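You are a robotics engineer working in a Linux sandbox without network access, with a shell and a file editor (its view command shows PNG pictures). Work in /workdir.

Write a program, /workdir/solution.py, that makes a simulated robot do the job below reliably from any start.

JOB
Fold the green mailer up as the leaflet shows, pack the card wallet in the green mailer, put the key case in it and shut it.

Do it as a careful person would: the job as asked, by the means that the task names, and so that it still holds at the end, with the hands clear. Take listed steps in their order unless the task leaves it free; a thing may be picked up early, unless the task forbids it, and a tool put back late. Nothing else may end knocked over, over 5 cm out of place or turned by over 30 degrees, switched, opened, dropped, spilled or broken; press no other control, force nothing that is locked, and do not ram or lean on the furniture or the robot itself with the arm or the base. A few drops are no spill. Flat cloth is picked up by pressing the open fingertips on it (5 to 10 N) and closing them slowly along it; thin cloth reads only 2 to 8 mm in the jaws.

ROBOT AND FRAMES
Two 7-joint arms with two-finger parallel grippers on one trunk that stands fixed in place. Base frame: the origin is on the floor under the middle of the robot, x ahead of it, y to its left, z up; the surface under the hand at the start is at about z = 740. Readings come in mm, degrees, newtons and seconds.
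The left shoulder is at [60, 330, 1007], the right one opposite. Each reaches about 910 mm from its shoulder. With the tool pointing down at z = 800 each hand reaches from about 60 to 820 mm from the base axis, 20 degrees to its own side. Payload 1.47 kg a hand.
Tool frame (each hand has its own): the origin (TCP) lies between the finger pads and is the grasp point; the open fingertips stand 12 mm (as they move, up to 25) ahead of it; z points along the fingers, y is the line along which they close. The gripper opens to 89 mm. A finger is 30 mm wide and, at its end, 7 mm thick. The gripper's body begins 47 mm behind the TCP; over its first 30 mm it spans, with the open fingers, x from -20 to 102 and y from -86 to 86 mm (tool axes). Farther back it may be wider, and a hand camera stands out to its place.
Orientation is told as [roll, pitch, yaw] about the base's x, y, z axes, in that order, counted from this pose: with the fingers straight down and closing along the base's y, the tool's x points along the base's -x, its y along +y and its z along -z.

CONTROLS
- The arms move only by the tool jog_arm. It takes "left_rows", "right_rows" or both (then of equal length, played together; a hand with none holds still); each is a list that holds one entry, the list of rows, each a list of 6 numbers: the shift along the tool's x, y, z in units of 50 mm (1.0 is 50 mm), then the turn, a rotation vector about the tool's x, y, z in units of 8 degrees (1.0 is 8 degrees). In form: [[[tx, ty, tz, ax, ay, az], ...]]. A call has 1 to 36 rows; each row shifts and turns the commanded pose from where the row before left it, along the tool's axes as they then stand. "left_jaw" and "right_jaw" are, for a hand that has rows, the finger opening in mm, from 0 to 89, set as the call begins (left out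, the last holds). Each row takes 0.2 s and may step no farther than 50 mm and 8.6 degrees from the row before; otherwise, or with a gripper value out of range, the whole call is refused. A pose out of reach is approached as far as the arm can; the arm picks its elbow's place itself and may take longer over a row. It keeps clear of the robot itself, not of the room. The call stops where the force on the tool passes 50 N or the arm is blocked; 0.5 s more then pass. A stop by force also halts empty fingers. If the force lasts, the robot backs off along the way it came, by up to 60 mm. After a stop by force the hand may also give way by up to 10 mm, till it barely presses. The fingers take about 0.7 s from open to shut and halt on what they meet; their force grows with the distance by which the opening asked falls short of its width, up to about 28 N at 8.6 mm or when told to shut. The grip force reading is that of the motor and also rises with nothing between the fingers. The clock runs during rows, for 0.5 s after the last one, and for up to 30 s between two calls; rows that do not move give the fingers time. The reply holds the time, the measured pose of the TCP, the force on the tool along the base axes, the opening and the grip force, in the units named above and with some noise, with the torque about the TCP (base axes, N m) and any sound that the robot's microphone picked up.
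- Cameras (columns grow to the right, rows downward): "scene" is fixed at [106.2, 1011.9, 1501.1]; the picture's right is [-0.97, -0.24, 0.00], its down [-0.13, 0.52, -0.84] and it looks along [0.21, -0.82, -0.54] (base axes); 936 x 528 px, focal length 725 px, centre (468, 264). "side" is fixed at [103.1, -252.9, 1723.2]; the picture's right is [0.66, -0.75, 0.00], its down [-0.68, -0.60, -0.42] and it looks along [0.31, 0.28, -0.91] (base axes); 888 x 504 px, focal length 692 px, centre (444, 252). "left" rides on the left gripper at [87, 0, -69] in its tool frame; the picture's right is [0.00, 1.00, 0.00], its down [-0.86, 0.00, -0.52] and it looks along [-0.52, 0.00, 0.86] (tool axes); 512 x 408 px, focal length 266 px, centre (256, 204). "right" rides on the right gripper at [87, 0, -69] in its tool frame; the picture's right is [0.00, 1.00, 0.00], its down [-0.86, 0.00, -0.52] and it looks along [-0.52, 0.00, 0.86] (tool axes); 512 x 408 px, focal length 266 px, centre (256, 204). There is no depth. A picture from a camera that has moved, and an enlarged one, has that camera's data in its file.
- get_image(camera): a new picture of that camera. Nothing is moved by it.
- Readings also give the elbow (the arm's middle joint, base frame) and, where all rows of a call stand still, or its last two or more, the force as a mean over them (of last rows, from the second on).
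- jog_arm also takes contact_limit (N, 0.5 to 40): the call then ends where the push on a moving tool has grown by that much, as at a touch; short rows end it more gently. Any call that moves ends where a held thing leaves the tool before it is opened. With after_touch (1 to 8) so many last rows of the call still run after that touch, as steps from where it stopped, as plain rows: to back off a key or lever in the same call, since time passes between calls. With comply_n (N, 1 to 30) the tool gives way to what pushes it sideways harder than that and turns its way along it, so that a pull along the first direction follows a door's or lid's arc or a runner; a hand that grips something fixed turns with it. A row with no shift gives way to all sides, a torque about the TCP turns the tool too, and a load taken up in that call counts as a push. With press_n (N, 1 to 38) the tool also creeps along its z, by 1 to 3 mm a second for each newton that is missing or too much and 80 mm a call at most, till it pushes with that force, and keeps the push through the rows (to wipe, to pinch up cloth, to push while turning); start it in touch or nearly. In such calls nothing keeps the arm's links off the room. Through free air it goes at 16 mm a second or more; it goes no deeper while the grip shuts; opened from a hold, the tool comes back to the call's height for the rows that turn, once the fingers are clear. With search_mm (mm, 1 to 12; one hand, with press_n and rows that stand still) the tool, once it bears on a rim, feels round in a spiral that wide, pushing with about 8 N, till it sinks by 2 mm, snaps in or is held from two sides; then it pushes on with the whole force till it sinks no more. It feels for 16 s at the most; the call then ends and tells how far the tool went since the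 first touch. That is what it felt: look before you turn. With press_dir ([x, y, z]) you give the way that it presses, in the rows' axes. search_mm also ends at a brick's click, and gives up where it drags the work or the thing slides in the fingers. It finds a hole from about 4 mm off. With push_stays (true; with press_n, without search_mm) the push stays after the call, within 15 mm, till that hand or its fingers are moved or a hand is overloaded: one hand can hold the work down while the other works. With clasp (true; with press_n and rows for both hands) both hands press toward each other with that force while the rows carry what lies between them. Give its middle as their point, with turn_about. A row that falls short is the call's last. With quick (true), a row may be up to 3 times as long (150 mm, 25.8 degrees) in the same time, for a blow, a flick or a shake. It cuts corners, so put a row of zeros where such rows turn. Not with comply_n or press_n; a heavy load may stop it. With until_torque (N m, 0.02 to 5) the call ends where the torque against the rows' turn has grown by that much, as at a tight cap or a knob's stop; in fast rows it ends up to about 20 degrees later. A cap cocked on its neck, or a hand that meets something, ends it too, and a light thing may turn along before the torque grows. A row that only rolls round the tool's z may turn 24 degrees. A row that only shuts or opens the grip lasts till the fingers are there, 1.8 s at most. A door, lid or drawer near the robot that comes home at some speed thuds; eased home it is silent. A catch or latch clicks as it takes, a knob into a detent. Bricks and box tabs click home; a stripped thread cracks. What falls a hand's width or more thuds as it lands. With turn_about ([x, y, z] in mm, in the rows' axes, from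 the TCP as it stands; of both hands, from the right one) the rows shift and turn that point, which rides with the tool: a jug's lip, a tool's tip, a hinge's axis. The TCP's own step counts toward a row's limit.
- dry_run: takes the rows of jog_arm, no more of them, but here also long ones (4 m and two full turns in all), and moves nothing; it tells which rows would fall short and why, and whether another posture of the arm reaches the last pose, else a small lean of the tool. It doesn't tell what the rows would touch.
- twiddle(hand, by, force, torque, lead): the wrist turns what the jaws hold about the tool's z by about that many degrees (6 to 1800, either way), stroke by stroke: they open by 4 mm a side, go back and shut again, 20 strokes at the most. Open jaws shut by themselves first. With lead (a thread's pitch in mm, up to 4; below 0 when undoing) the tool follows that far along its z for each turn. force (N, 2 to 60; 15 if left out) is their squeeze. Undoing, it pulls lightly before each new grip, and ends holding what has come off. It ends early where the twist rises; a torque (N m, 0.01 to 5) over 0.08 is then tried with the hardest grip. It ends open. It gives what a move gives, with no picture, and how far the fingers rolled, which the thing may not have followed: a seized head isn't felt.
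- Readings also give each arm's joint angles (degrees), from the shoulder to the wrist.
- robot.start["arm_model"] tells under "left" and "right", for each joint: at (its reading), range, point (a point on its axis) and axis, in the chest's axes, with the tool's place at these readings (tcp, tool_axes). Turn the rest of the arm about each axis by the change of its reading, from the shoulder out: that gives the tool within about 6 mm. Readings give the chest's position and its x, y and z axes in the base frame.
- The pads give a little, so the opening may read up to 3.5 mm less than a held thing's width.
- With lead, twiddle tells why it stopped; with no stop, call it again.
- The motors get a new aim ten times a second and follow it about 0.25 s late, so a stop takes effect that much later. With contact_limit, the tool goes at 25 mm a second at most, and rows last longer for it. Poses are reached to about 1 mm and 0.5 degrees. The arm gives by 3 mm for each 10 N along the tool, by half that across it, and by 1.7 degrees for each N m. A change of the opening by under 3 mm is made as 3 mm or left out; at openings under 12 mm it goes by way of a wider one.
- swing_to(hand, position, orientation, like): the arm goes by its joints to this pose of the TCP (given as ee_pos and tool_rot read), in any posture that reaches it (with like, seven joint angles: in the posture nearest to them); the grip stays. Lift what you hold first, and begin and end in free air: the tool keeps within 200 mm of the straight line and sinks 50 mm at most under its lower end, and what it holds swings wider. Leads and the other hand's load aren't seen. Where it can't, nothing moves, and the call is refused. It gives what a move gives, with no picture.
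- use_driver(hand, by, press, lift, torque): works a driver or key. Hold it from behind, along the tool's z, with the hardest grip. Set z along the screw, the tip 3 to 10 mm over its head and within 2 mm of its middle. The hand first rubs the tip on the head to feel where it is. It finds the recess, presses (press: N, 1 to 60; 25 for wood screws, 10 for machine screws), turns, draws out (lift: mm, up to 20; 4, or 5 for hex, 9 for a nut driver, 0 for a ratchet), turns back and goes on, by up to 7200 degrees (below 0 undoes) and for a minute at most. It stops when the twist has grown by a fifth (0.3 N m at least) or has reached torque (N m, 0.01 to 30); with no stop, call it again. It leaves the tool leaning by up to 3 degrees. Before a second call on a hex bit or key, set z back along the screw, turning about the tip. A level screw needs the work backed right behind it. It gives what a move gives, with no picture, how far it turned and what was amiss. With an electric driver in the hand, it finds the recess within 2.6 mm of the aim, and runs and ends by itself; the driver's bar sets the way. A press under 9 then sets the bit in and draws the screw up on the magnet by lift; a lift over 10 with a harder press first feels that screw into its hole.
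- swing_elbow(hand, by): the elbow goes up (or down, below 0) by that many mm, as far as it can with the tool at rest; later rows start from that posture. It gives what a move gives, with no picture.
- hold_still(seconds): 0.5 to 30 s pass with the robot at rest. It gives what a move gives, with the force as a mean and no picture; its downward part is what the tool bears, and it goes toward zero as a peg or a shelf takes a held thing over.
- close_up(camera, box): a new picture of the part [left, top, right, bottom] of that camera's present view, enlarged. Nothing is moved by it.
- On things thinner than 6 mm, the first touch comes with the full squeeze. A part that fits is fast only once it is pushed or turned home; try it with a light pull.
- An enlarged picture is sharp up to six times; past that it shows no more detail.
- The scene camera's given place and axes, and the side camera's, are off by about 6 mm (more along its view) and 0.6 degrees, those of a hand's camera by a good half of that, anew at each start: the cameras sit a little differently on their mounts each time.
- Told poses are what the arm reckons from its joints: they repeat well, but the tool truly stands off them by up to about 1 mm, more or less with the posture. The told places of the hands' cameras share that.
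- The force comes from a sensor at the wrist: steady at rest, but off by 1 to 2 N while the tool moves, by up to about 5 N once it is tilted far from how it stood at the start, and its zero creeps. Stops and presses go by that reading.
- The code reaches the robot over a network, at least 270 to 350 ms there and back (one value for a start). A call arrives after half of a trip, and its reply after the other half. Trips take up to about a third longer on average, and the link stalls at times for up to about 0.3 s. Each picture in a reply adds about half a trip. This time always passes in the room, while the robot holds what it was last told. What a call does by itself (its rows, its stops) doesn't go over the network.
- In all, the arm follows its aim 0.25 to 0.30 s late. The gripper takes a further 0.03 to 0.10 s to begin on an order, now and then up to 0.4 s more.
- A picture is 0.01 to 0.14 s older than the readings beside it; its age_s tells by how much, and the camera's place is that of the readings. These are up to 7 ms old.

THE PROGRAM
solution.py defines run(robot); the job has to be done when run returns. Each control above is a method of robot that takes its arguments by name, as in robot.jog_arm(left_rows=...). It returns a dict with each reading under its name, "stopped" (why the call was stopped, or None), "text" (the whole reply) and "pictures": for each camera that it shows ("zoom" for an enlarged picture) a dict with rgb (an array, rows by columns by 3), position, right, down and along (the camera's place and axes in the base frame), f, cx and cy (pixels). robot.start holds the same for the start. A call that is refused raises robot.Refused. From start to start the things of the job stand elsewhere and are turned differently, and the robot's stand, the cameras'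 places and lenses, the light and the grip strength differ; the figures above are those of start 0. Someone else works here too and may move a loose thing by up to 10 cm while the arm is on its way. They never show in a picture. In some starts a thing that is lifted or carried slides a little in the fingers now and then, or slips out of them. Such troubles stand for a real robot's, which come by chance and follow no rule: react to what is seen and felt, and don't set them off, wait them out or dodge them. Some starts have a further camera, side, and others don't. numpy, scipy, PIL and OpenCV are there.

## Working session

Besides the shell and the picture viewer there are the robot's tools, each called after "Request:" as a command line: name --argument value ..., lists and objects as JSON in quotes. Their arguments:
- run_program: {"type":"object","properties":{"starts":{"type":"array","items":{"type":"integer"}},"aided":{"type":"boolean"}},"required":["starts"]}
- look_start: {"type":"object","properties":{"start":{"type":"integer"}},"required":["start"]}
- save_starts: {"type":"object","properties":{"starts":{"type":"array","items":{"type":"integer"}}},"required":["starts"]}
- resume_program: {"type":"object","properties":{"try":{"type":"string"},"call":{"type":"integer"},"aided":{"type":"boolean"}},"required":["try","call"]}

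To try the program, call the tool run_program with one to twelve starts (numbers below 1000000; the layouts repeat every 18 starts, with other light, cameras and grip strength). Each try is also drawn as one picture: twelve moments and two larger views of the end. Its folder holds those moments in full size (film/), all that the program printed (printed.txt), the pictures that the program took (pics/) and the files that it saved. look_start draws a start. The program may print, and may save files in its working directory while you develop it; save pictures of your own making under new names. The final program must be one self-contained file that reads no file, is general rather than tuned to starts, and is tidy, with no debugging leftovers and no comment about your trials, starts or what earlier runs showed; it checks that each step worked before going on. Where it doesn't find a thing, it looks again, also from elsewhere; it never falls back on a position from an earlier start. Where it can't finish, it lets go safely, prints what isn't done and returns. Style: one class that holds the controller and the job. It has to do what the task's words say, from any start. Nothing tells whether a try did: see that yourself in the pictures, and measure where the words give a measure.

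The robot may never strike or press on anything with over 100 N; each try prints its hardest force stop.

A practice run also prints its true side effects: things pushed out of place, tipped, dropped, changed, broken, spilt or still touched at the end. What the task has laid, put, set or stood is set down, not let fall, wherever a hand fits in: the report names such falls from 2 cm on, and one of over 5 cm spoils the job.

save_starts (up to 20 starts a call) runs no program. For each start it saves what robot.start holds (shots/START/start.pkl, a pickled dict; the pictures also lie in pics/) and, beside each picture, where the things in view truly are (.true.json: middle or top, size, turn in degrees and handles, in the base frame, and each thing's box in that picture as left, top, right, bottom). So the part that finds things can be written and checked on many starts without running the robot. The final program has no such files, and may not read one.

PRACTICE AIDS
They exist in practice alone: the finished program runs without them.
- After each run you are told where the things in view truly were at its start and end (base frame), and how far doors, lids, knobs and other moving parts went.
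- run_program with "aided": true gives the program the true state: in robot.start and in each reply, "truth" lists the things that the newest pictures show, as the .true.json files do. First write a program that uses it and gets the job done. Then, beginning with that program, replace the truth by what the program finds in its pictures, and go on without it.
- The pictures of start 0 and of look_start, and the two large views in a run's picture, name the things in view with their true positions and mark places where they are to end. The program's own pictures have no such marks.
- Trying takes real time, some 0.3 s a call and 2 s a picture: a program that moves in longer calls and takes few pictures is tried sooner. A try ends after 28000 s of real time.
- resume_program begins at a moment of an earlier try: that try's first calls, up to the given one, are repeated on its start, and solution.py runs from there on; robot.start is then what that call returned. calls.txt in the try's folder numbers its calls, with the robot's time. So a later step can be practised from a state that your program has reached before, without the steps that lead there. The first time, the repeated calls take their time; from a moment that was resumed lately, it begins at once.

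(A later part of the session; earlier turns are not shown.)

```bash
cd /workdir && cat dev.py && cat mk.py && cat ed.py && cat t21.py && cat mock.py
```

```text
# ---------------------------------------------------------------- development wrapper (not part of the final program)
import json, time, traceback
np.set_printoptions(precision=1, suppress=True, linewidth=250)
SHORT = {'front wall': 'front', 'back wall': 'back', 'lid': 'lid', 'tuck flap': 'tuck'}
for _n, _s in (('left', 1), ('right', -1)):
    SHORT.update({f'{_n} front ear': ('front ear', _s), f'{_n} back ear': ('back ear', _s), f'{_n} lid wing': ('wing', _s),
                  f'{_n} outer wall': ('outer', _s), f'{_n} wall top': ('top', _s), f'{_n} inner wall': ('inner', _s)})
def nm(k): return {'front': 'F', 'back': 'B', 'lid': 'L', 'tuck': 'T'}[k] if isinstance(k, str) else 'lr'[k[1] < 0] + ''.join(w[0] for w in k[0].split())
LOG = open('log.txt', 'w'); STATES = open('states.txt', 'w'); JOINTS = open('joints.txt', 'w')
def log(*a): LOG.write(' '.join(map(str, a)) + '\n'); LOG.flush()
_print = print
def print(*a): _print(*a); log('PRINT', *a)

class Proxy:
    def __init__(s, r):
        s.r, s.start, s.Refused, s.n, s.tr, s.ang, s.job = r, dict(r.start), r.Refused, RESUME.get('call', 0), {}, {}, None
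        s.truth(r.start)
    def truth(s, r):
        for t in r.get('truth') or []:
            o = s.tr.get(t['name'])
            if o and t["name"] in ITEMS and np.linalg.norm(vec(*o['centre']) - t['centre']) > 4 and t['name'] != 'green mailer': log('   MOVED', t['name'], vec(*t['centre']) - o['centre'], 'to', vec(*t['centre']), t.get('yaw'))
            if o and t['name'] == 'green mailer' and np.linalg.norm(vec(*o['centre']) - t['centre']) > 15: log('   MOVED mailer', vec(*t['centre']) - o['centre'])
            s.tr[t['name']] = t
            if t['name'][13:] in SHORT: s.ang[SHORT[t['name'][13:]]] = t['now']
    def place(s):
        m = s.tr.get('green mailer'); return None if not m else vec(*m['centre'][:2], (m['yaw'] + 270) % 360 - 180)
    def __getattr__(s, name):
        def call(**k):
            s.n += 1; pred = {}
            if name == 'jog_arm':
                for h in HANDS.values():
                    if h + '_rows' in k:
                        q = np.array([s.job.now[h + '_joint angles']]); P, A = s.job.aim[h]; Q = [q[0]]
                        for row in np.array(k[h + '_rows'][0]):
                            if np.abs(row).max() < 1e-9: continue
                            P, A = P + A @ row[:3] * 50, A @ spin(np.radians(row[3:] * 8)); q = s.job.follow(h, q, (P, A), 2)[0]; Q.append(q[0])
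                        pred[h] = np.array(Q)
            if name == 'swing_to': pred[k['hand']] = np.array([k['like']])
            try: r = getattr(s.r, name)(**k)
            except s.Refused as e:
                log(s.n, name, 'REFUSED', e, {a: b for a, b in k.items() if 'rows' not in a}); raise
            old = dict(s.ang); s.truth(r); j = s.job
            if 't' in r: j.now = r
            t = f"{s.n} {name[:5]} t{r.get('t', 0):.0f}"
            for h, Q in pred.items():
                q = vec(*r[h + '_joint angles']); JOINTS.write(repr((s.n, h, [*map(float, q)], [*map(float, Q[-1].round(1))])) + '\n'); JOINTS.flush()
                if np.abs(Q - q).max(1).min() > 14 and (not r.get('stopped') or True): log('   SWIVEL', s.n, h, Q[0].round(), '->', q.round(), 'pred', Q[-1].round())
            for h in HANDS.values():
                if h + '_rows' in k or k.get('hand') == h:
                    t += f" {h[0]}{j.tip(h)}F{np.round(vec(*r.get(h + '_mean force', r[h + '_wrist_force'])) @ j.axes)}w{r[h + '_width']:.0f}"
            if r.get('stopped'): t += ' STOP ' + r['stopped'][:90]
            extra = [l for l in r['text'].split('\n') if not l.startswith(('t:', 'left_', 'right_', 'chest', 'left joints', 'right joints', 'stopped in', 'stops so far'))]
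            if extra and name not in ('get_image', 'close_up'): t += ' TXT ' + ' '.join(extra)[:220]
            t += ' |' + ''.join(f' {nm(a)}{v:.0f}' for a, v in s.ang.items() if abs(v - old.get(a, 0)) > 1.5)
            if s.place() is not None:
                d = s.place() - vec(*[j.state[n] for n in PLACE])
                if np.abs(d).max() > 2.5: t += f' box{np.round(vec(*d[:2], 0) @ j.axes)[:2]}{d[2]:.0f}'
            log(t); return r
        return call

class Dev(MailerJob):
    def report(s, what):
        p = s.robot; t = f"== {what} @{p.n}: {vec(*[s.state[n] for n in PLACE])}"
        if p.place() is not None: t += f" err{vec(*[s.state[n] for n in PLACE]) - p.place()}"
        for k in CREASES:
            if abs(s.state[k]) > 2 or abs(p.ang.get(k, 0)) > 2:
                t += f" {nm(k)}{s.state[k]:.0f}" + (f"/{p.ang[k]:.0f}" if k in p.ang and abs(p.ang[k] - s.state[k]) > 1.5 else '')
        log(t, f'share{s.share:.2f}')
        STATES.write(repr(dict(call=p.n, what=what, state={k: round(float(v), 2) for k, v in s.state.items()}, truth=p.ang,
                               place=None if p.place() is None else [*map(float, p.place())])) + '\n'); STATES.flush()
    share = 0
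    def fit(s, *a): s.share = super().fit(*a); return s.share
    def survey(s):
        if RESUME:
            s.state.update(RESUME['state']); s.looking = RESUME.get('looking', True)
            s.robot.start['pictures'] = {h: s.robot.r.get_image(camera=h)['pictures'][h] for h in HANDS.values()}; s.robot.n += 2
            return
        super().survey(); s.report('survey'); log('   mounts', vec(*[s.state[k] for k in MOUNTS]))
    def look(s, e):
        try: super().look(e)
        finally: s.report('look')
    def glance(s, *a):
        try: super().glance(*a)
        finally:
            if s.script is None: s.report('glance')
    def spot(s, name, view, floor=0):
        f = super().spot(name, view, floor); T = s.robot.tr.get(name)
        log('   spot', name, view['camera'], f and f[0], f and T and (f[0] - T['centre'], round((f[1] - T['yaw'] + 90) % 180 - 90, 1))); return f
    def posture(s, h, p):
        c = super().posture(h, p)
        if c[0] > 5: log('   posture', h, round(c[0]), c[1])
        return c
    def perform(s, stroke, *a):
        log('## ', stroke.__name__, a)
        if stroke.__name__ in STOP_AT: raise SystemExit
        super().perform(stroke, *a)

def run(robot):
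    p = Proxy(robot); j = p.job = Dev(p); t = time.time()
    try: MAIN(j)
    except SystemExit: pass
    except Exception: log(traceback.format_exc())
    log('real', round(time.time() - t), 'from', time.strftime('%H:%M:%S', time.gmtime(t)))
"""mk.py [--resume RUN CALL] [--stop a,b] [--main code] [--add file] | --final"""
import sys,glob
a=sys.argv[1:]; src=open('job.py').read()
if '--final' not in a:
    opt=lambda k,d=None,n=1:(a[a.index(k)+n] if k in a else d)
    res={}
    if '--resume' in a:
        call=int(opt('--resume',n=2)); st=[eval(l) for l in open(glob.glob(f"runs/{opt('--resume')}*")[0]+'/states.txt')]
        res=dict([x for x in st if x['call']<=call][-1]); res['looking']=res['call']==call; res['call']=call
    src+=f"\nRESUME = {res!r}\nSTOP_AT = {opt('--stop','').split(',')!r}\ndef MAIN(j):\n    {opt('--main','j.work()')}\n"+open('dev.py').read()
    if '--add' in a: src+='\n'+open(opt('--add')).read()
compile(src,'s','exec'); open('solution.py','w').write(src)
s=open('job.py').read()
def rep(a,b,n=1):
    global s
    assert s.count(a)>=1,a
    if n: assert s.count(a)==n,(s.count(a),a)
    s=s.replace(a,b)
def between(a,b,new):
    global s
    i=s.index(a); j=s.index(b,i); s=s[:i]+new+s[j:]
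def save(): open('job.py','w').write(s)
"""locate() offline"""
exec(open('off.py').read())
import time
class J(MailerJob):
    def snap(s,h,zoom=False): return s.V[h]
r=Rb(); r.start=pickle.load(open('/workdir/shots/0/start.pkl','rb')); j=J(r)
def state(run): return [eval(l) for l in open(f'runs/{run}/states.txt')][-1]['state']
def test(run,files,name,seen,T,reps=3):
    j.state=state(run); j.V={h:j.view(h,pic(f'runs/{run}/pics/{f}')) for f in files for h in HANDS.values() if h in f}
    out=''
    for k in range(reps):
        j.seen[name]=vec(*seen)+np.r_[np.random.normal(0,8,2),0]; t=time.time(); f=j.locate(name)
        out+=f" | {j.score:.2f} "+(f"{f[0]-T[:3]} y{(f[1]-T[3]+90)%180-90:.0f} p{f[2]*np.sign(cos(f[1]-T[3])):.0f}" if f else 'None')
    print(run[4:],name[:3],files[0][:3],re.sub(' +',' ',out),f'{time.time()-t:.1f}s',flush=True)
if __name__=='__main__':
    test('061_start37',['385_left.png','386_right.png'],'card wallet',(429,-50,850),vec(421,-39,779,-178))
    test('061_start44',['433_left.png','434_right.png'],'card wallet',(438,35,850),vec(437,54,784,179))
    LAY=json.load(open('layouts.json'))
    for run in sorted(glob.glob('runs/061*')+glob.glob('runs/057*')+['runs/053_start7']):
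        run=run[5:]; F=sorted(glob.glob(f'runs/{run}/pics/*_[lr]*.png')); L=LAY[str(int(run.split('start')[1])%18)]
        for i,f in enumerate(F):
            c=json.load(open(f[:-4]+'.json'))
            if c['position'][2]<TABLE+230:
                o='right' if 'left' in f else 'left'; g=[x for x in F[:i] if o in x][-1]; name='card wallet' if o=='right' else 'key case'
                T=vec(*L[name]['centre'],L[name]['yaw']); aim=np.array(c['position'])+np.array(c['along'])*170
                if np.linalg.norm((aim-T[:3])[:2])<25: test(run,[os.path.basename(f),os.path.basename(g)],name,T[:3],T,2)
import pickle,json,sys,time,inspect
import numpy as np
from scipy.spatial import cKDTree
G={}; exec(open('chk.py').read(),G); gripper=G['gripper']
exec(open('job.py').read())
np.set_printoptions(precision=0,suppress=True,linewidth=200)
LAY=json.load(open('layouts.json'))
_C={}
def cloud(w):
    w=int(round(w/10)*10)
    if w not in _C: _C[w]=np.vstack(list(gripper(min(w,89)).values()))[::5]
    return _C[w]
class Refused(Exception): pass
class Rob:
    Refused=Refused
    def __init__(s,k):
        s.start=pickle.load(open(f'shots/{k}/start.pkl','rb')); s.r=dict(s.start); s.r.pop('pictures'); s.t=0; s.calls=0; s.reset()
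    def reset(s): s.w=dict(room=99,miss=0,hands=999,arms=999,thing=(999,''),card=(999,),cost=0,sing=0,fold=0,plate=0)
    def out(s,h):
        j=s.j; tcp,fr,pts,_=j.chain(h,np.array([s.r[h+'_joint angles']]))
        s.r[h+'_ee_pos']=s.cmd[h][0]; s.r[h+'_tool_rot']=Rotation.from_matrix(s.cmd[h][1]@DOWN).as_euler('xyz',degrees=True)
        s.pts[h]=np.vstack([np.linspace(pts[0,3],pts[0,5],8),np.linspace(pts[0,5],pts[0,6],3),np.linspace(pts[0,6],tcp[0]-130*fr[0,:,2],3)])
    def check(s):
        X={h:cloud(s.r[h+'_width'])@s.cmd[h][1].T+s.cmd[h][0] for h in s.cmd}
        if np.linalg.norm(s.cmd['left'][0]-s.cmd['right'][0])<330: s.w['hands']=min(s.w['hands'],cKDTree(X['left']).query(X['right'],distance_upper_bound=60)[0].min())
        s.w['arms']=min(s.w['arms'],np.linalg.norm(s.pts['left'][:,None]-s.pts['right'],axis=2).min())
        for n,t in s.things.items():
            if n==s.skip: continue
            for h in X:
                Y=np.abs((X[h]-t['centre'])@turn('z',t['yaw']))-np.array(t['size'])/2
                d=np.linalg.norm(Y.clip(0),axis=1).min()
                if d<s.w['thing'][0]: s.w['thing']=(d,n)
        if getattr(s.j,'last','')=='stroke' and s.skip and s.j.state['back']>45:
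            j=s.j; g=np.argwhere(j.chart[::16,::16]>0); num=j.chart[::16,::16][tuple(g.T)]-1; ax,sh=j.frames({**j.state,'lid':-36})
            P=np.einsum('nij,nj->ni',ax[num],np.c_[g*4-300,np.zeros(len(g))])+sh[num]; d=cKDTree(X[j.own]).query(P,distance_upper_bound=40)[0]
            if d.min()<s.w['card'][0]: s.w['card']=(d.min(),list(PANELS)[num[d.argmin()]],((s.cmd[j.own][0]-j.origin)@j.axes).round())
    def step(s,h):
        q,m=s.j.follow(h,np.array([s.r[h+'_joint angles']]),s.cmd[h],6); lo,hi=np.transpose(s.start['arm_model'][h]['range'])
        s.r[h+'_joint angles']=q[0]; room=np.minimum(q[0]-lo,hi-q[0])
        if room.min()<s.w['room']: s.w['room']=room.min(); s.w['joint']=h[0]+str(room.argmin()+1)+'@'+str([f.lineno for f in inspect.stack(0) if f.filename=='<string>' and f.function not in('play','hold','perform','move','over','press','pin','pursue','work','bend','fold_tray','shut','pack','fold_back','shift','swing','<lambda>')][:1])
        s.w['miss']=max(s.w['miss'],m[0]*200); s.out(h); st=np.array(s.j.strain(h,q))[:,0]; s.w['sing']=max(s.w['sing'],st[0]); s.w['fold']=max(s.w['fold'],st[2]); s.w['plate']=max(s.w['plate'],st[4])
    def jog_arm(s,**k):
        s.calls+=1; hs=[h for h in s.cmd if h+'_rows' in k]; n=len(k[hs[0]+'_rows'][0]); assert 1<=n<=36 and all(len(k[h+'_rows'][0])==n for h in hs); s.t+=.2*n+.9
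        for h in hs:
            if h+'_jaw' in k: assert 0<=k[h+'_jaw']<=89; s.r[h+'_width']=k[h+'_jaw']
        for i in range(n):
            moved=False
            for h in hs:
                row=np.array(k[h+'_rows'][0][i]); assert np.linalg.norm(row[:3])<=1.0001 and np.linalg.norm(row[3:])*8<=8.6,row
                if np.abs(row).max()<1e-9: continue
                p,Q=s.cmd[h]; s.cmd[h]=(p+Q@row[:3]*50,Q@spin(np.radians(row[3:]*8))); s.step(h); moved=True
            if moved: s.check()
        return dict(s.r,text='heard: click',stopped=None)
    def swing_to(s,hand,position,orientation,like):
        s.calls+=1; s.t+=3; s.cmd[hand]=(np.array(position),turn('xyz',orientation)@DOWN); s.r[hand+'_joint angles']=like; s.step(hand); s.check()
        return dict(s.r)
    def hold_still(s,seconds): s.calls+=1; s.t+=seconds; return dict(s.r)
class M(MailerJob):
    def __init__(s,r,k):
        super().__init__(r); r.j=s; r.cmd=dict(s.aim); r.pts={}; [r.out(h) for h in r.cmd]; s.L=LAY[str(k)]; s.k=k
        r.things={n:dict(t) for n,t in s.L.items() if 'mailer' not in n and 'centre' in t and 'size' in t}; r.skip=None; s.out=[]
    def posture(s,h,p):
        c=super().posture(h,p); s.known[tuple(c[1])]=c[0]; return c
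    known={}
    def swing(s,hand,pose,joints=None):
        super().swing(hand,pose,joints)
        if joints is not None: s.robot.w['cost']=max(s.robot.w['cost'],s.known.get(tuple(joints),0))
    def rep(s,what):
        w=s.robot.w; t=''
        if w['room']<3.5: t+=f" room{w['room']:.0f}({w['joint']})"
        if w['cost']>16: t+=f" cost{w['cost']:.0f}"
        for n,lim in (('sing',8),('fold',5),('plate',1)):
            if w[n]>lim: t+=f" {n}{w[n]:.0f}"
        if what=='slide': t+=' ->'+str(vec(*[s.state[n] for n in PLACE]))
        if w['miss']>1: t+=f" miss{w['miss']:.0f}"
        if w['hands']<4: t+=f" hands{w['hands']:.0f}"
        if w['arms']<118: t+=f" arms{w['arms']:.0f}"
        if w['thing'][0]<4: t+=f" {w['thing'][1]}:{w['thing'][0]:.0f}"
        if w['card'][0]<9: t+=f" card{w['card'][0]:.0f}{w['card'][1:]}"
        if what=='stroke': t+=' at'+str(s.picked)
        if t: s.out.append(f'{what}{s.side:+d}:{t}')
        s.robot.reset()
    def survey(s):
        m=s.L['green mailer']; s.state.update(x=m['centre'][0],y=m['centre'][1],heading=m['yaw']+90)
        for post in (230,0),(-70,180): s.take_posts(*post)
        s.rep('survey')
    def withdraw(s,b=0):
        s.robot.skip=None; w=dict(s.robot.w); super().withdraw(b); s.robot.w=w; s.rep(s.last)
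    def perform(s,stroke,*a): s.last=stroke.__name__; super().perform(stroke,*a)
    def look(s,e):
        if not s.looking: s.take_posts()
        s.state.update(e); s.robot.t+=3; s.rep('look')
    def glance(s,*a): pass
    def snap(s,*a,**k): s.robot.calls+=1
    def spot(s,name,view,floor=0): t=s.robot.things[name]; return np.array(t['centre'],float),t['yaw']
    def carry(s,name,spot,heading):
        s.picked=((vec(*s.robot.things[name]['centre'])-s.origin)@turn('z',s.state['heading']))[:2]; s.robot.skip=name; s.last='carry'; s.item=name; super().carry(name,spot,heading); t=s.robot.things[name]
        t['centre']=s.origin+turn('z',s.state['heading'])@spot+8*UP; t['yaw']=s.state['heading']+heading
    def pinch(s,hand,what,a,b,jaw=0): s.grip(hand,jaw,5)
def one(k):
    r=Rob(k); j=M(r,k); t=time.time(); j.work()
    return f"{k} t{r.t:.0f} calls{r.calls} cpu{time.time()-t:.0f} | "+' | '.join(j.out)
if __name__=='__main__':
    from multiprocessing import Pool
    for o in Pool(2).imap(one,[int(a) for a in sys.argv[1:]] or range(18)): print(o,flush=True)
```

```bash
cd /workdir && cat lg.sh sq.sh; for r in 061_start37 061_start44 061_start41; do echo == $r; grep -n "stroke\b\|## *stroke" runs/$r/log.txt | head; done
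```

```text
#!/bin/bash
# lg.sh [run prefix] [grep pattern]
d=$(ls -d /workdir/runs/${1}* | tail -1)
grep -E "${2:-^==|^##|STOP|TXT|REFUSED|PRINT|Error|File|real|spot|posture|mounts|SWIVEL}" $d/log.txt | sed -E 's/ +/ /g; s/\[ /[/g; s/\. / /g; s/\.\]/]/g' | cut -c1-${W:-210}
#!/bin/bash
sed -E 's/ +/ /g; s/\[ /[/g; s/\. / /g; s/\.\]/]/g; s/jog_a //; s/-0([] ])/0\1/g; s/; the commanded pose.*\|/|/; s/the force on the tool passed its limit at/F/; s/ \(the reading[^|]*//' | cut -c1-${W:-170}
== 061_start37
353:##  stroke ([1], [90, -90], (90, -90))
== 061_start44
385:##  stroke ([1], [90, -90], (90, -90))
430:##  stroke ([1], [90, -90], (90, -90))
== 061_start41
425:##  stroke ([1], [90, -90], (90, -90))
496:##  stroke ([-1], [90, -90], (90, -90))
518:##  stroke ([-1], [90, -90], (90, -90))
```

```bash
cd /workdir && awk '/## *stroke/{f=1} f' runs/061_start37/log.txt | cut -c1-230 | head -70; cat runs/061_start37/printed.txt
```

```text
##  stroke ([1], [90, -90], (90, -90))
300 swing t856 l[162.1 184.1 275.7]F[-0. -0.  0.]w0 | box[-3.  1.]-2
301 jog_a t858 l[161.3 184.8  82.3]F[ 0. -0. -0.]w78 | box[-3.  1.]-2
302 get_i t0 | box[-3.  1.]-2
   spot card wallet left [585.5 104.1 748. ] (array([ 1.5, -0.9,  0. ]), np.float32(1.0))
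303 jog_a t860 l[164.9 181.2  52.4]F[-0. -0.  0.]w78 | box[-3.  1.]-2
304 jog_a t862 l[164.2 181.8  12.4]F[ 0. -0.  0.]w78 | box[-3.  1.]-2
305 jog_a t864 l[164.  181.6   7.6]F[ 0. -0.  2.]w53 | box[-3.  1.]-2
   MOVED card wallet [-167.   21.   82.] to [417. 126. 830.] -177.0
306 jog_a t869 l[ -0.7 214.8  89.7]F[ 0. -0. -0.]w53 | box[-3.  1.]-2
307 close t0 | box[-3.  1.]-2
== glance @307: [429.6 -86.9   2.8] err[-0.4 -0.9  0.8] F90 B90 L-37 lfe91/90 lbe86/90 lw-12 lo90 lt90 li90 rfe87/90 rbe89 rw-15/-18 ro89 rt90/88 ri90 share0.70
   MOVED card wallet [   3. -165.  -51.] to [421. -39. 779.] -178.0
308 jog_a t873 l[-0.  35.6 87.8]F[ 0. -0.  0.]w44 STOP stopped in row 13 (left hand): the held thing left the tool; the commanded pose is now the |
PRINT while trying to pack the card wallet: stopped in row 13 (left hand): the held thing left the tool; the commanded pose is now the measured one
309 jog_a t875 l[  5.3 159.9 276.9]F[ 0. -0.  0.]w44 |
310 swing t879 l[ 13.5 140.9 313.2]F[-0. -0.  0.]w44 |
311 swing t880 r[  -0.4 -140.3  313.1]F[ 0.  1. -1.]w24 |
312 hold_ t881 |
313 close t0 |
314 close t0 |
== look @314: [433.5 -87.2   4.1] err[ 3.5 -1.2  2.1] F90 B90 L-37 lfe91/90 lbe86/90 lw-12 lo90 lt90 li90 rfe87/90 rbe89 rw-14/-18 ro89 rt90/88 ri90 share0.52
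315 get_i t0 | box[-3.  1.]-2
   spot card wallet left None None
316 get_i t0 | box[-3.  1.]-2
   spot card wallet right None None
317 get_i t0 | box[-3.  1.]-2
   spot card wallet left None None
318 get_i t0 | box[-3.  1.]-2
   spot card wallet right None None
319 swing t888 l[140.4 232.7 336.7]F[ 0. -0.  0.]w44 | box[-3.  1.]-2
320 get_i t0 | box[-3.  1.]-2
   spot card wallet left None None
321 swing t890 l[122.7 303.3 336.3]F[-0. -0.  0.]w44 | box[-3.  1.]-2
322 get_i t0 | box[-3.  1.]-2
   spot card wallet left None None
   MOVED thread reel [ 0. 75.  0.] to [510. 340. 764.] -90.0
   MOVED leather jaw cover [ 0. 65.  0.] to [415. 340. 751.] -82.0
323 swing t893 r[  78.6 -318.1  335.5]F[0. 0. 0.]w24 | box[-3.  1.]-2
   MOVED thread reel [  0. -75.   0.] to [510. 265. 764.] -90.0
   MOVED thread reel [ 0. 75.  0.] to [510. 340. 764.] -90.0
   MOVED leather jaw cover [  0. -65.   0.] to [415. 275. 751.] -102.0
   MOVED leather jaw cover [ 0. 65.  0.] to [415. 340. 751.] -82.0
324 get_i t0 | box[-3.  1.]-2
   spot card wallet right None None
   MOVED leather jaw cover [  0. -65.   0.] to [415. 275. 751.] -102.0
   MOVED thread reel [  0. -75.   0.] to [510. 265. 764.] -90.0
   MOVED leather jaw cover [ 0. 65.  0.] to [415. 340. 751.] -82.0
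   MOVED pin knob [ 0. 62.  0.] to [330. 340. 749.] 90.0
   MOVED thread reel [ 0. 75.  0.] to [510. 340. 764.] -90.0
325 swing t897 l[-45.9 315.6 335.8]F[0. 0. 0.]w44 | box[-3.  1.]-2
   MOVED leather jaw cover [  0. -65.   0.] to [415. 275. 751.] -102.0
   MOVED pin knob [  0. -62.   0.] to [330. 278. 749.] 90.0
   MOVED thread reel [  0. -75.   0.] to [510. 265. 764.] -90.0
   MOVED leather jaw cover [ 0. 65.  0.] to [415. 340. 751.] -82.0
   MOVED pin knob [ 0. 62.  0.] to [330. 340. 749.] 90.0
   MOVED thread reel [ 0. 75.  0.] to [510. 340. 764.] -90.0
326 get_i t0 | box[-3.  1.]-2
   spot card wallet left None None
   MOVED leather jaw cover [  0. -65.   0.] to [415. 275. 751.] -102.0
   MOVED pin knob [  0. -62.   0.] to [330. 278. 749.] 90.0
   MOVED thread reel [  0. -75.   0.] to [510. 265. 764.] -90.0
   MOVED leather jaw cover [ 0. 65.  0.] to [415. 340. 751.] -82.0
   MOVED pin knob [ 0. 62.  0.] to [330. 340. 749.] 90.0
   MOVED thread reel [ 0. 75.  0.] to [510. 340. 764.] -90.0
327 swing t900 r[ -91.8 -305.4  335.2]F[0. 0. 1.]w24 | box[-3.  1.]-2
   MOVED leather jaw cover [  0. -65.   0.] to [415. 275. 751.] -102.0
   MOVED pin knob [  0. -62.   0.] to [330. 278. 749.] 90.0
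   MOVED thread reel [  0. -75.   0.] to [510. 265. 764.] -90.0
   MOVED leather jaw cover [ 0. 65.  0.] to [415. 340. 751.] -82.0
while trying to pack the card wallet: stopped in row 13 (left hand): the held thing left the tool; the commanded pose is now the measured one
while trying to pack the card wallet: the card wallet was not found
while trying to pack the card wallet: the card wallet was not found
while trying to pack the card wallet: the card wallet was not found
could not pack the card wallet; not done: packing the card wallet and the key case, shutting the mailer
```

```bash
cd /workdir && ls runs/061_start37/pics | tail -50 | tr '\n' ' '; echo; sed -n 312,320p runs/061_start37/calls.txt | cut -c1-150; cat off.py; grep -n "spot\|MOVED [ck]" runs/061_start39/log.txt | cut -c1-140 | tail -22; ls runs/061_start39/pics | tail -60 | tr '\n' ' '
```

```text
386_right.json 386_right.png 387_left.json 387_left.png 388_right.json 388_right.png 390_left.json 390_left.png 392_left.json 392_left.png 394_right.json 394_right.png 396_left.json 396_left.png 398_right.json 398_right.png 399_scene.json 399_scene.png 403_zoom.json 403_zoom.png 404_zoom.json 404_zoom.png 405_left.json 405_left.png 406_right.json 406_right.png 407_left.json 407_left.png 408_right.json 408_right.png 410_left.json 410_left.png 412_left.json 412_left.png 414_right.json 414_right.png 416_left.json 416_left.png 418_right.json 418_right.png 419_scene.json 419_scene.png 423_zoom.json 423_zoom.png 424_zoom.json 424_zoom.png 425_left.json 425_left.png 426_right.json 426_right.png 
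312 881.3 s hold_still
313 881.6 s close_up
314 882.1 s close_up
315 883.0 s get_image
316 883.5 s get_image
317 884.1 s get_image
318 884.6 s get_image
319 888.2 s swing_to
320 888.5 s get_image
"""offline helpers: looks(run) -> list of (entry, before, views)"""
import json,glob,pickle,sys,os
from PIL import Image
exec(open('/workdir/job.py').read())
np.set_printoptions(precision=1,suppress=True,linewidth=200)
class Rb: pass
def nm(k): return {'front': 'F', 'back': 'B', 'lid': 'L', 'tuck': 'T'}[k] if isinstance(k, str) else 'lr'[k[1] < 0] + ''.join(w[0] for w in k[0].split())
def pic(f):
    d={k:(np.array(v) if isinstance(v,list) else v) for k,v in json.load(open(f[:-4]+'.json')).items()}; d['rgb']=np.array(Image.open(f).convert('RGB')); return d
def job():
    r=Rb(); r.start=pickle.load(open('/workdir/shots/0/start.pkl','rb')); return MailerJob(r)
def looks(run):
    d=glob.glob(f'/workdir/runs/{run}*')[0]; st=[eval(l) for l in open(d+'/states.txt')]
    z=sorted(glob.glob(d+'/pics/*_zoom.png')); n=lambda f:int(os.path.basename(f).split('_')[0])
    pairs=[(a,b) for a,b in zip(z,z[1:]) if n(b)==n(a)+1]
    L=[(e,p) for p,e in zip(st,st[1:]) if e['what']=='look']
    return [(e,p,pr) for (e,p),pr in zip(L,pairs)]
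def views(j,pr): return [j.view(h,pic(f)) for h,f in zip(HANDS.values(),pr)]
def truth(e): return {**e['state'],**e['truth'],**dict(zip(PLACE,e['place']))}
def draw(j,v,state,scale=2):
    old=j.state; j.state=dict(state); im=cv2.resize(np.uint8(v['rgb'].clip(0,255))[...,::-1],None,fx=scale,fy=scale,interpolation=cv2.INTER_CUBIC); im=np.uint8((im*1.3).clip(0,255))
    m=j.match(v,4); px=j.project(v,j.state,j.edges(j.state,m[0]))[0]
    for p,f,c in zip(px,m[2],m[3]):
        cv2.circle(im,tuple(np.int32(p*scale)),1,(0,0,255),-1)
        if c>0.1: cv2.circle(im,tuple(np.int32(f*scale)),1,(0,255,255),-1)
    j.state=old; return im
295:   spot key case left None None
297:   spot key case right [ 606.6 -229.   748. ] (array([-1.4,  0. ,  0. ]), np.float32(-1.0))
346:   spot card wallet left [482.3 214.1 748. ] (array([-2.7, -0.9,  0. ]), np.float32(0.7))
348:   spot key case left None None
350:   spot key case right [ 608.3 -229.7  748. ] (array([ 0.3, -0.7,  0. ]), np.float32(-1.0))
352:   spot card wallet left [481.3 213.7 751. ] (array([-3.7, -1.3,  3. ]), np.float32(0.7))
354:   spot card wallet left [482.2 214.1 748. ] (array([-2.8, -0.9,  0. ]), np.float32(0.7))
368:   spot card wallet left [486.1 216.8 748. ] (array([1.1, 1.8, 0. ]), np.float32(0.7))
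390:   MOVED card wallet [-28. -31.  82.] to [457. 186. 830.] 121.0
397:   MOVED card wallet [-6. -7.  0.] to [451. 179. 830.] 177.0
406:   MOVED card wallet [  -9. -213.  -58.] to [441. -34. 772.] 177.0
408:   MOVED card wallet [  0.   0. -20.] to [441. -34. 752.] 177.0
420:   spot card wallet left [440.8 -37.4 751. ] (array([-2.2, -4.4,  0. ]), np.float32(0.6))
422:   spot key case left None None
424:   spot key case right [ 596.5 -230.   767. ] (array([-11.5,  -1. ,  19. ]), np.float32(-1.0))
426:   spot key case left None None
428:   spot key case right [ 608.1 -229.7  748. ] (array([ 0.1, -0.7,  0. ]), np.float32(-1.0))
433:   spot key case right [ 603.6 -228.9  748. ] (array([-4.4,  0.1,  0. ]), np.float32(-1.0))
437:   MOVED key case [-173.  -24.   83.] to [ 432. -255.  831.] 177.0
441:   MOVED key case [ 11. 213. -43.] to [443. -42. 788.] 178.0
443:   MOVED key case [  1.   0. -21.] to [444. -42. 767.] 178.0
455:   spot key case left [442.8 -44.2 767. ] (array([-1.2, -2.2,  0. ]), np.float32(0.4))
344_zoom.json 344_zoom.png 345_left.json 345_left.png 346_left.json 346_left.png 347_right.json 347_right.png 348_left.json 348_left.png 349_left.json 349_left.png 352_left.json 352_left.png 358_zoom.json 358_zoom.png 368_zoom.json 368_zoom.png 369_zoom.json 369_zoom.png 370_left.json 370_left.png 371_left.json 371_left.png 372_right.json 372_right.png 373_left.json 373_left.png 374_right.json 374_right.png 377_right.json 377_right.png 382_zoom.json 382_zoom.png 392_zoom.json 392_zoom.png 393_zoom.json 393_zoom.png 394_left.json 394_left.png 410_zoom.json 410_zoom.png 411_zoom.json 411_zoom.png 430_zoom.json 430_zoom.png 431_zoom.json 431_zoom.png 450_zoom.json 450_zoom.png 451_zoom.json 451_zoom.png 472_zoom.json 472_zoom.png 473_zoom.json 473_zoom.png 499_zoom.json 499_zoom.png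 500_zoom.json 500_zoom.png 
```

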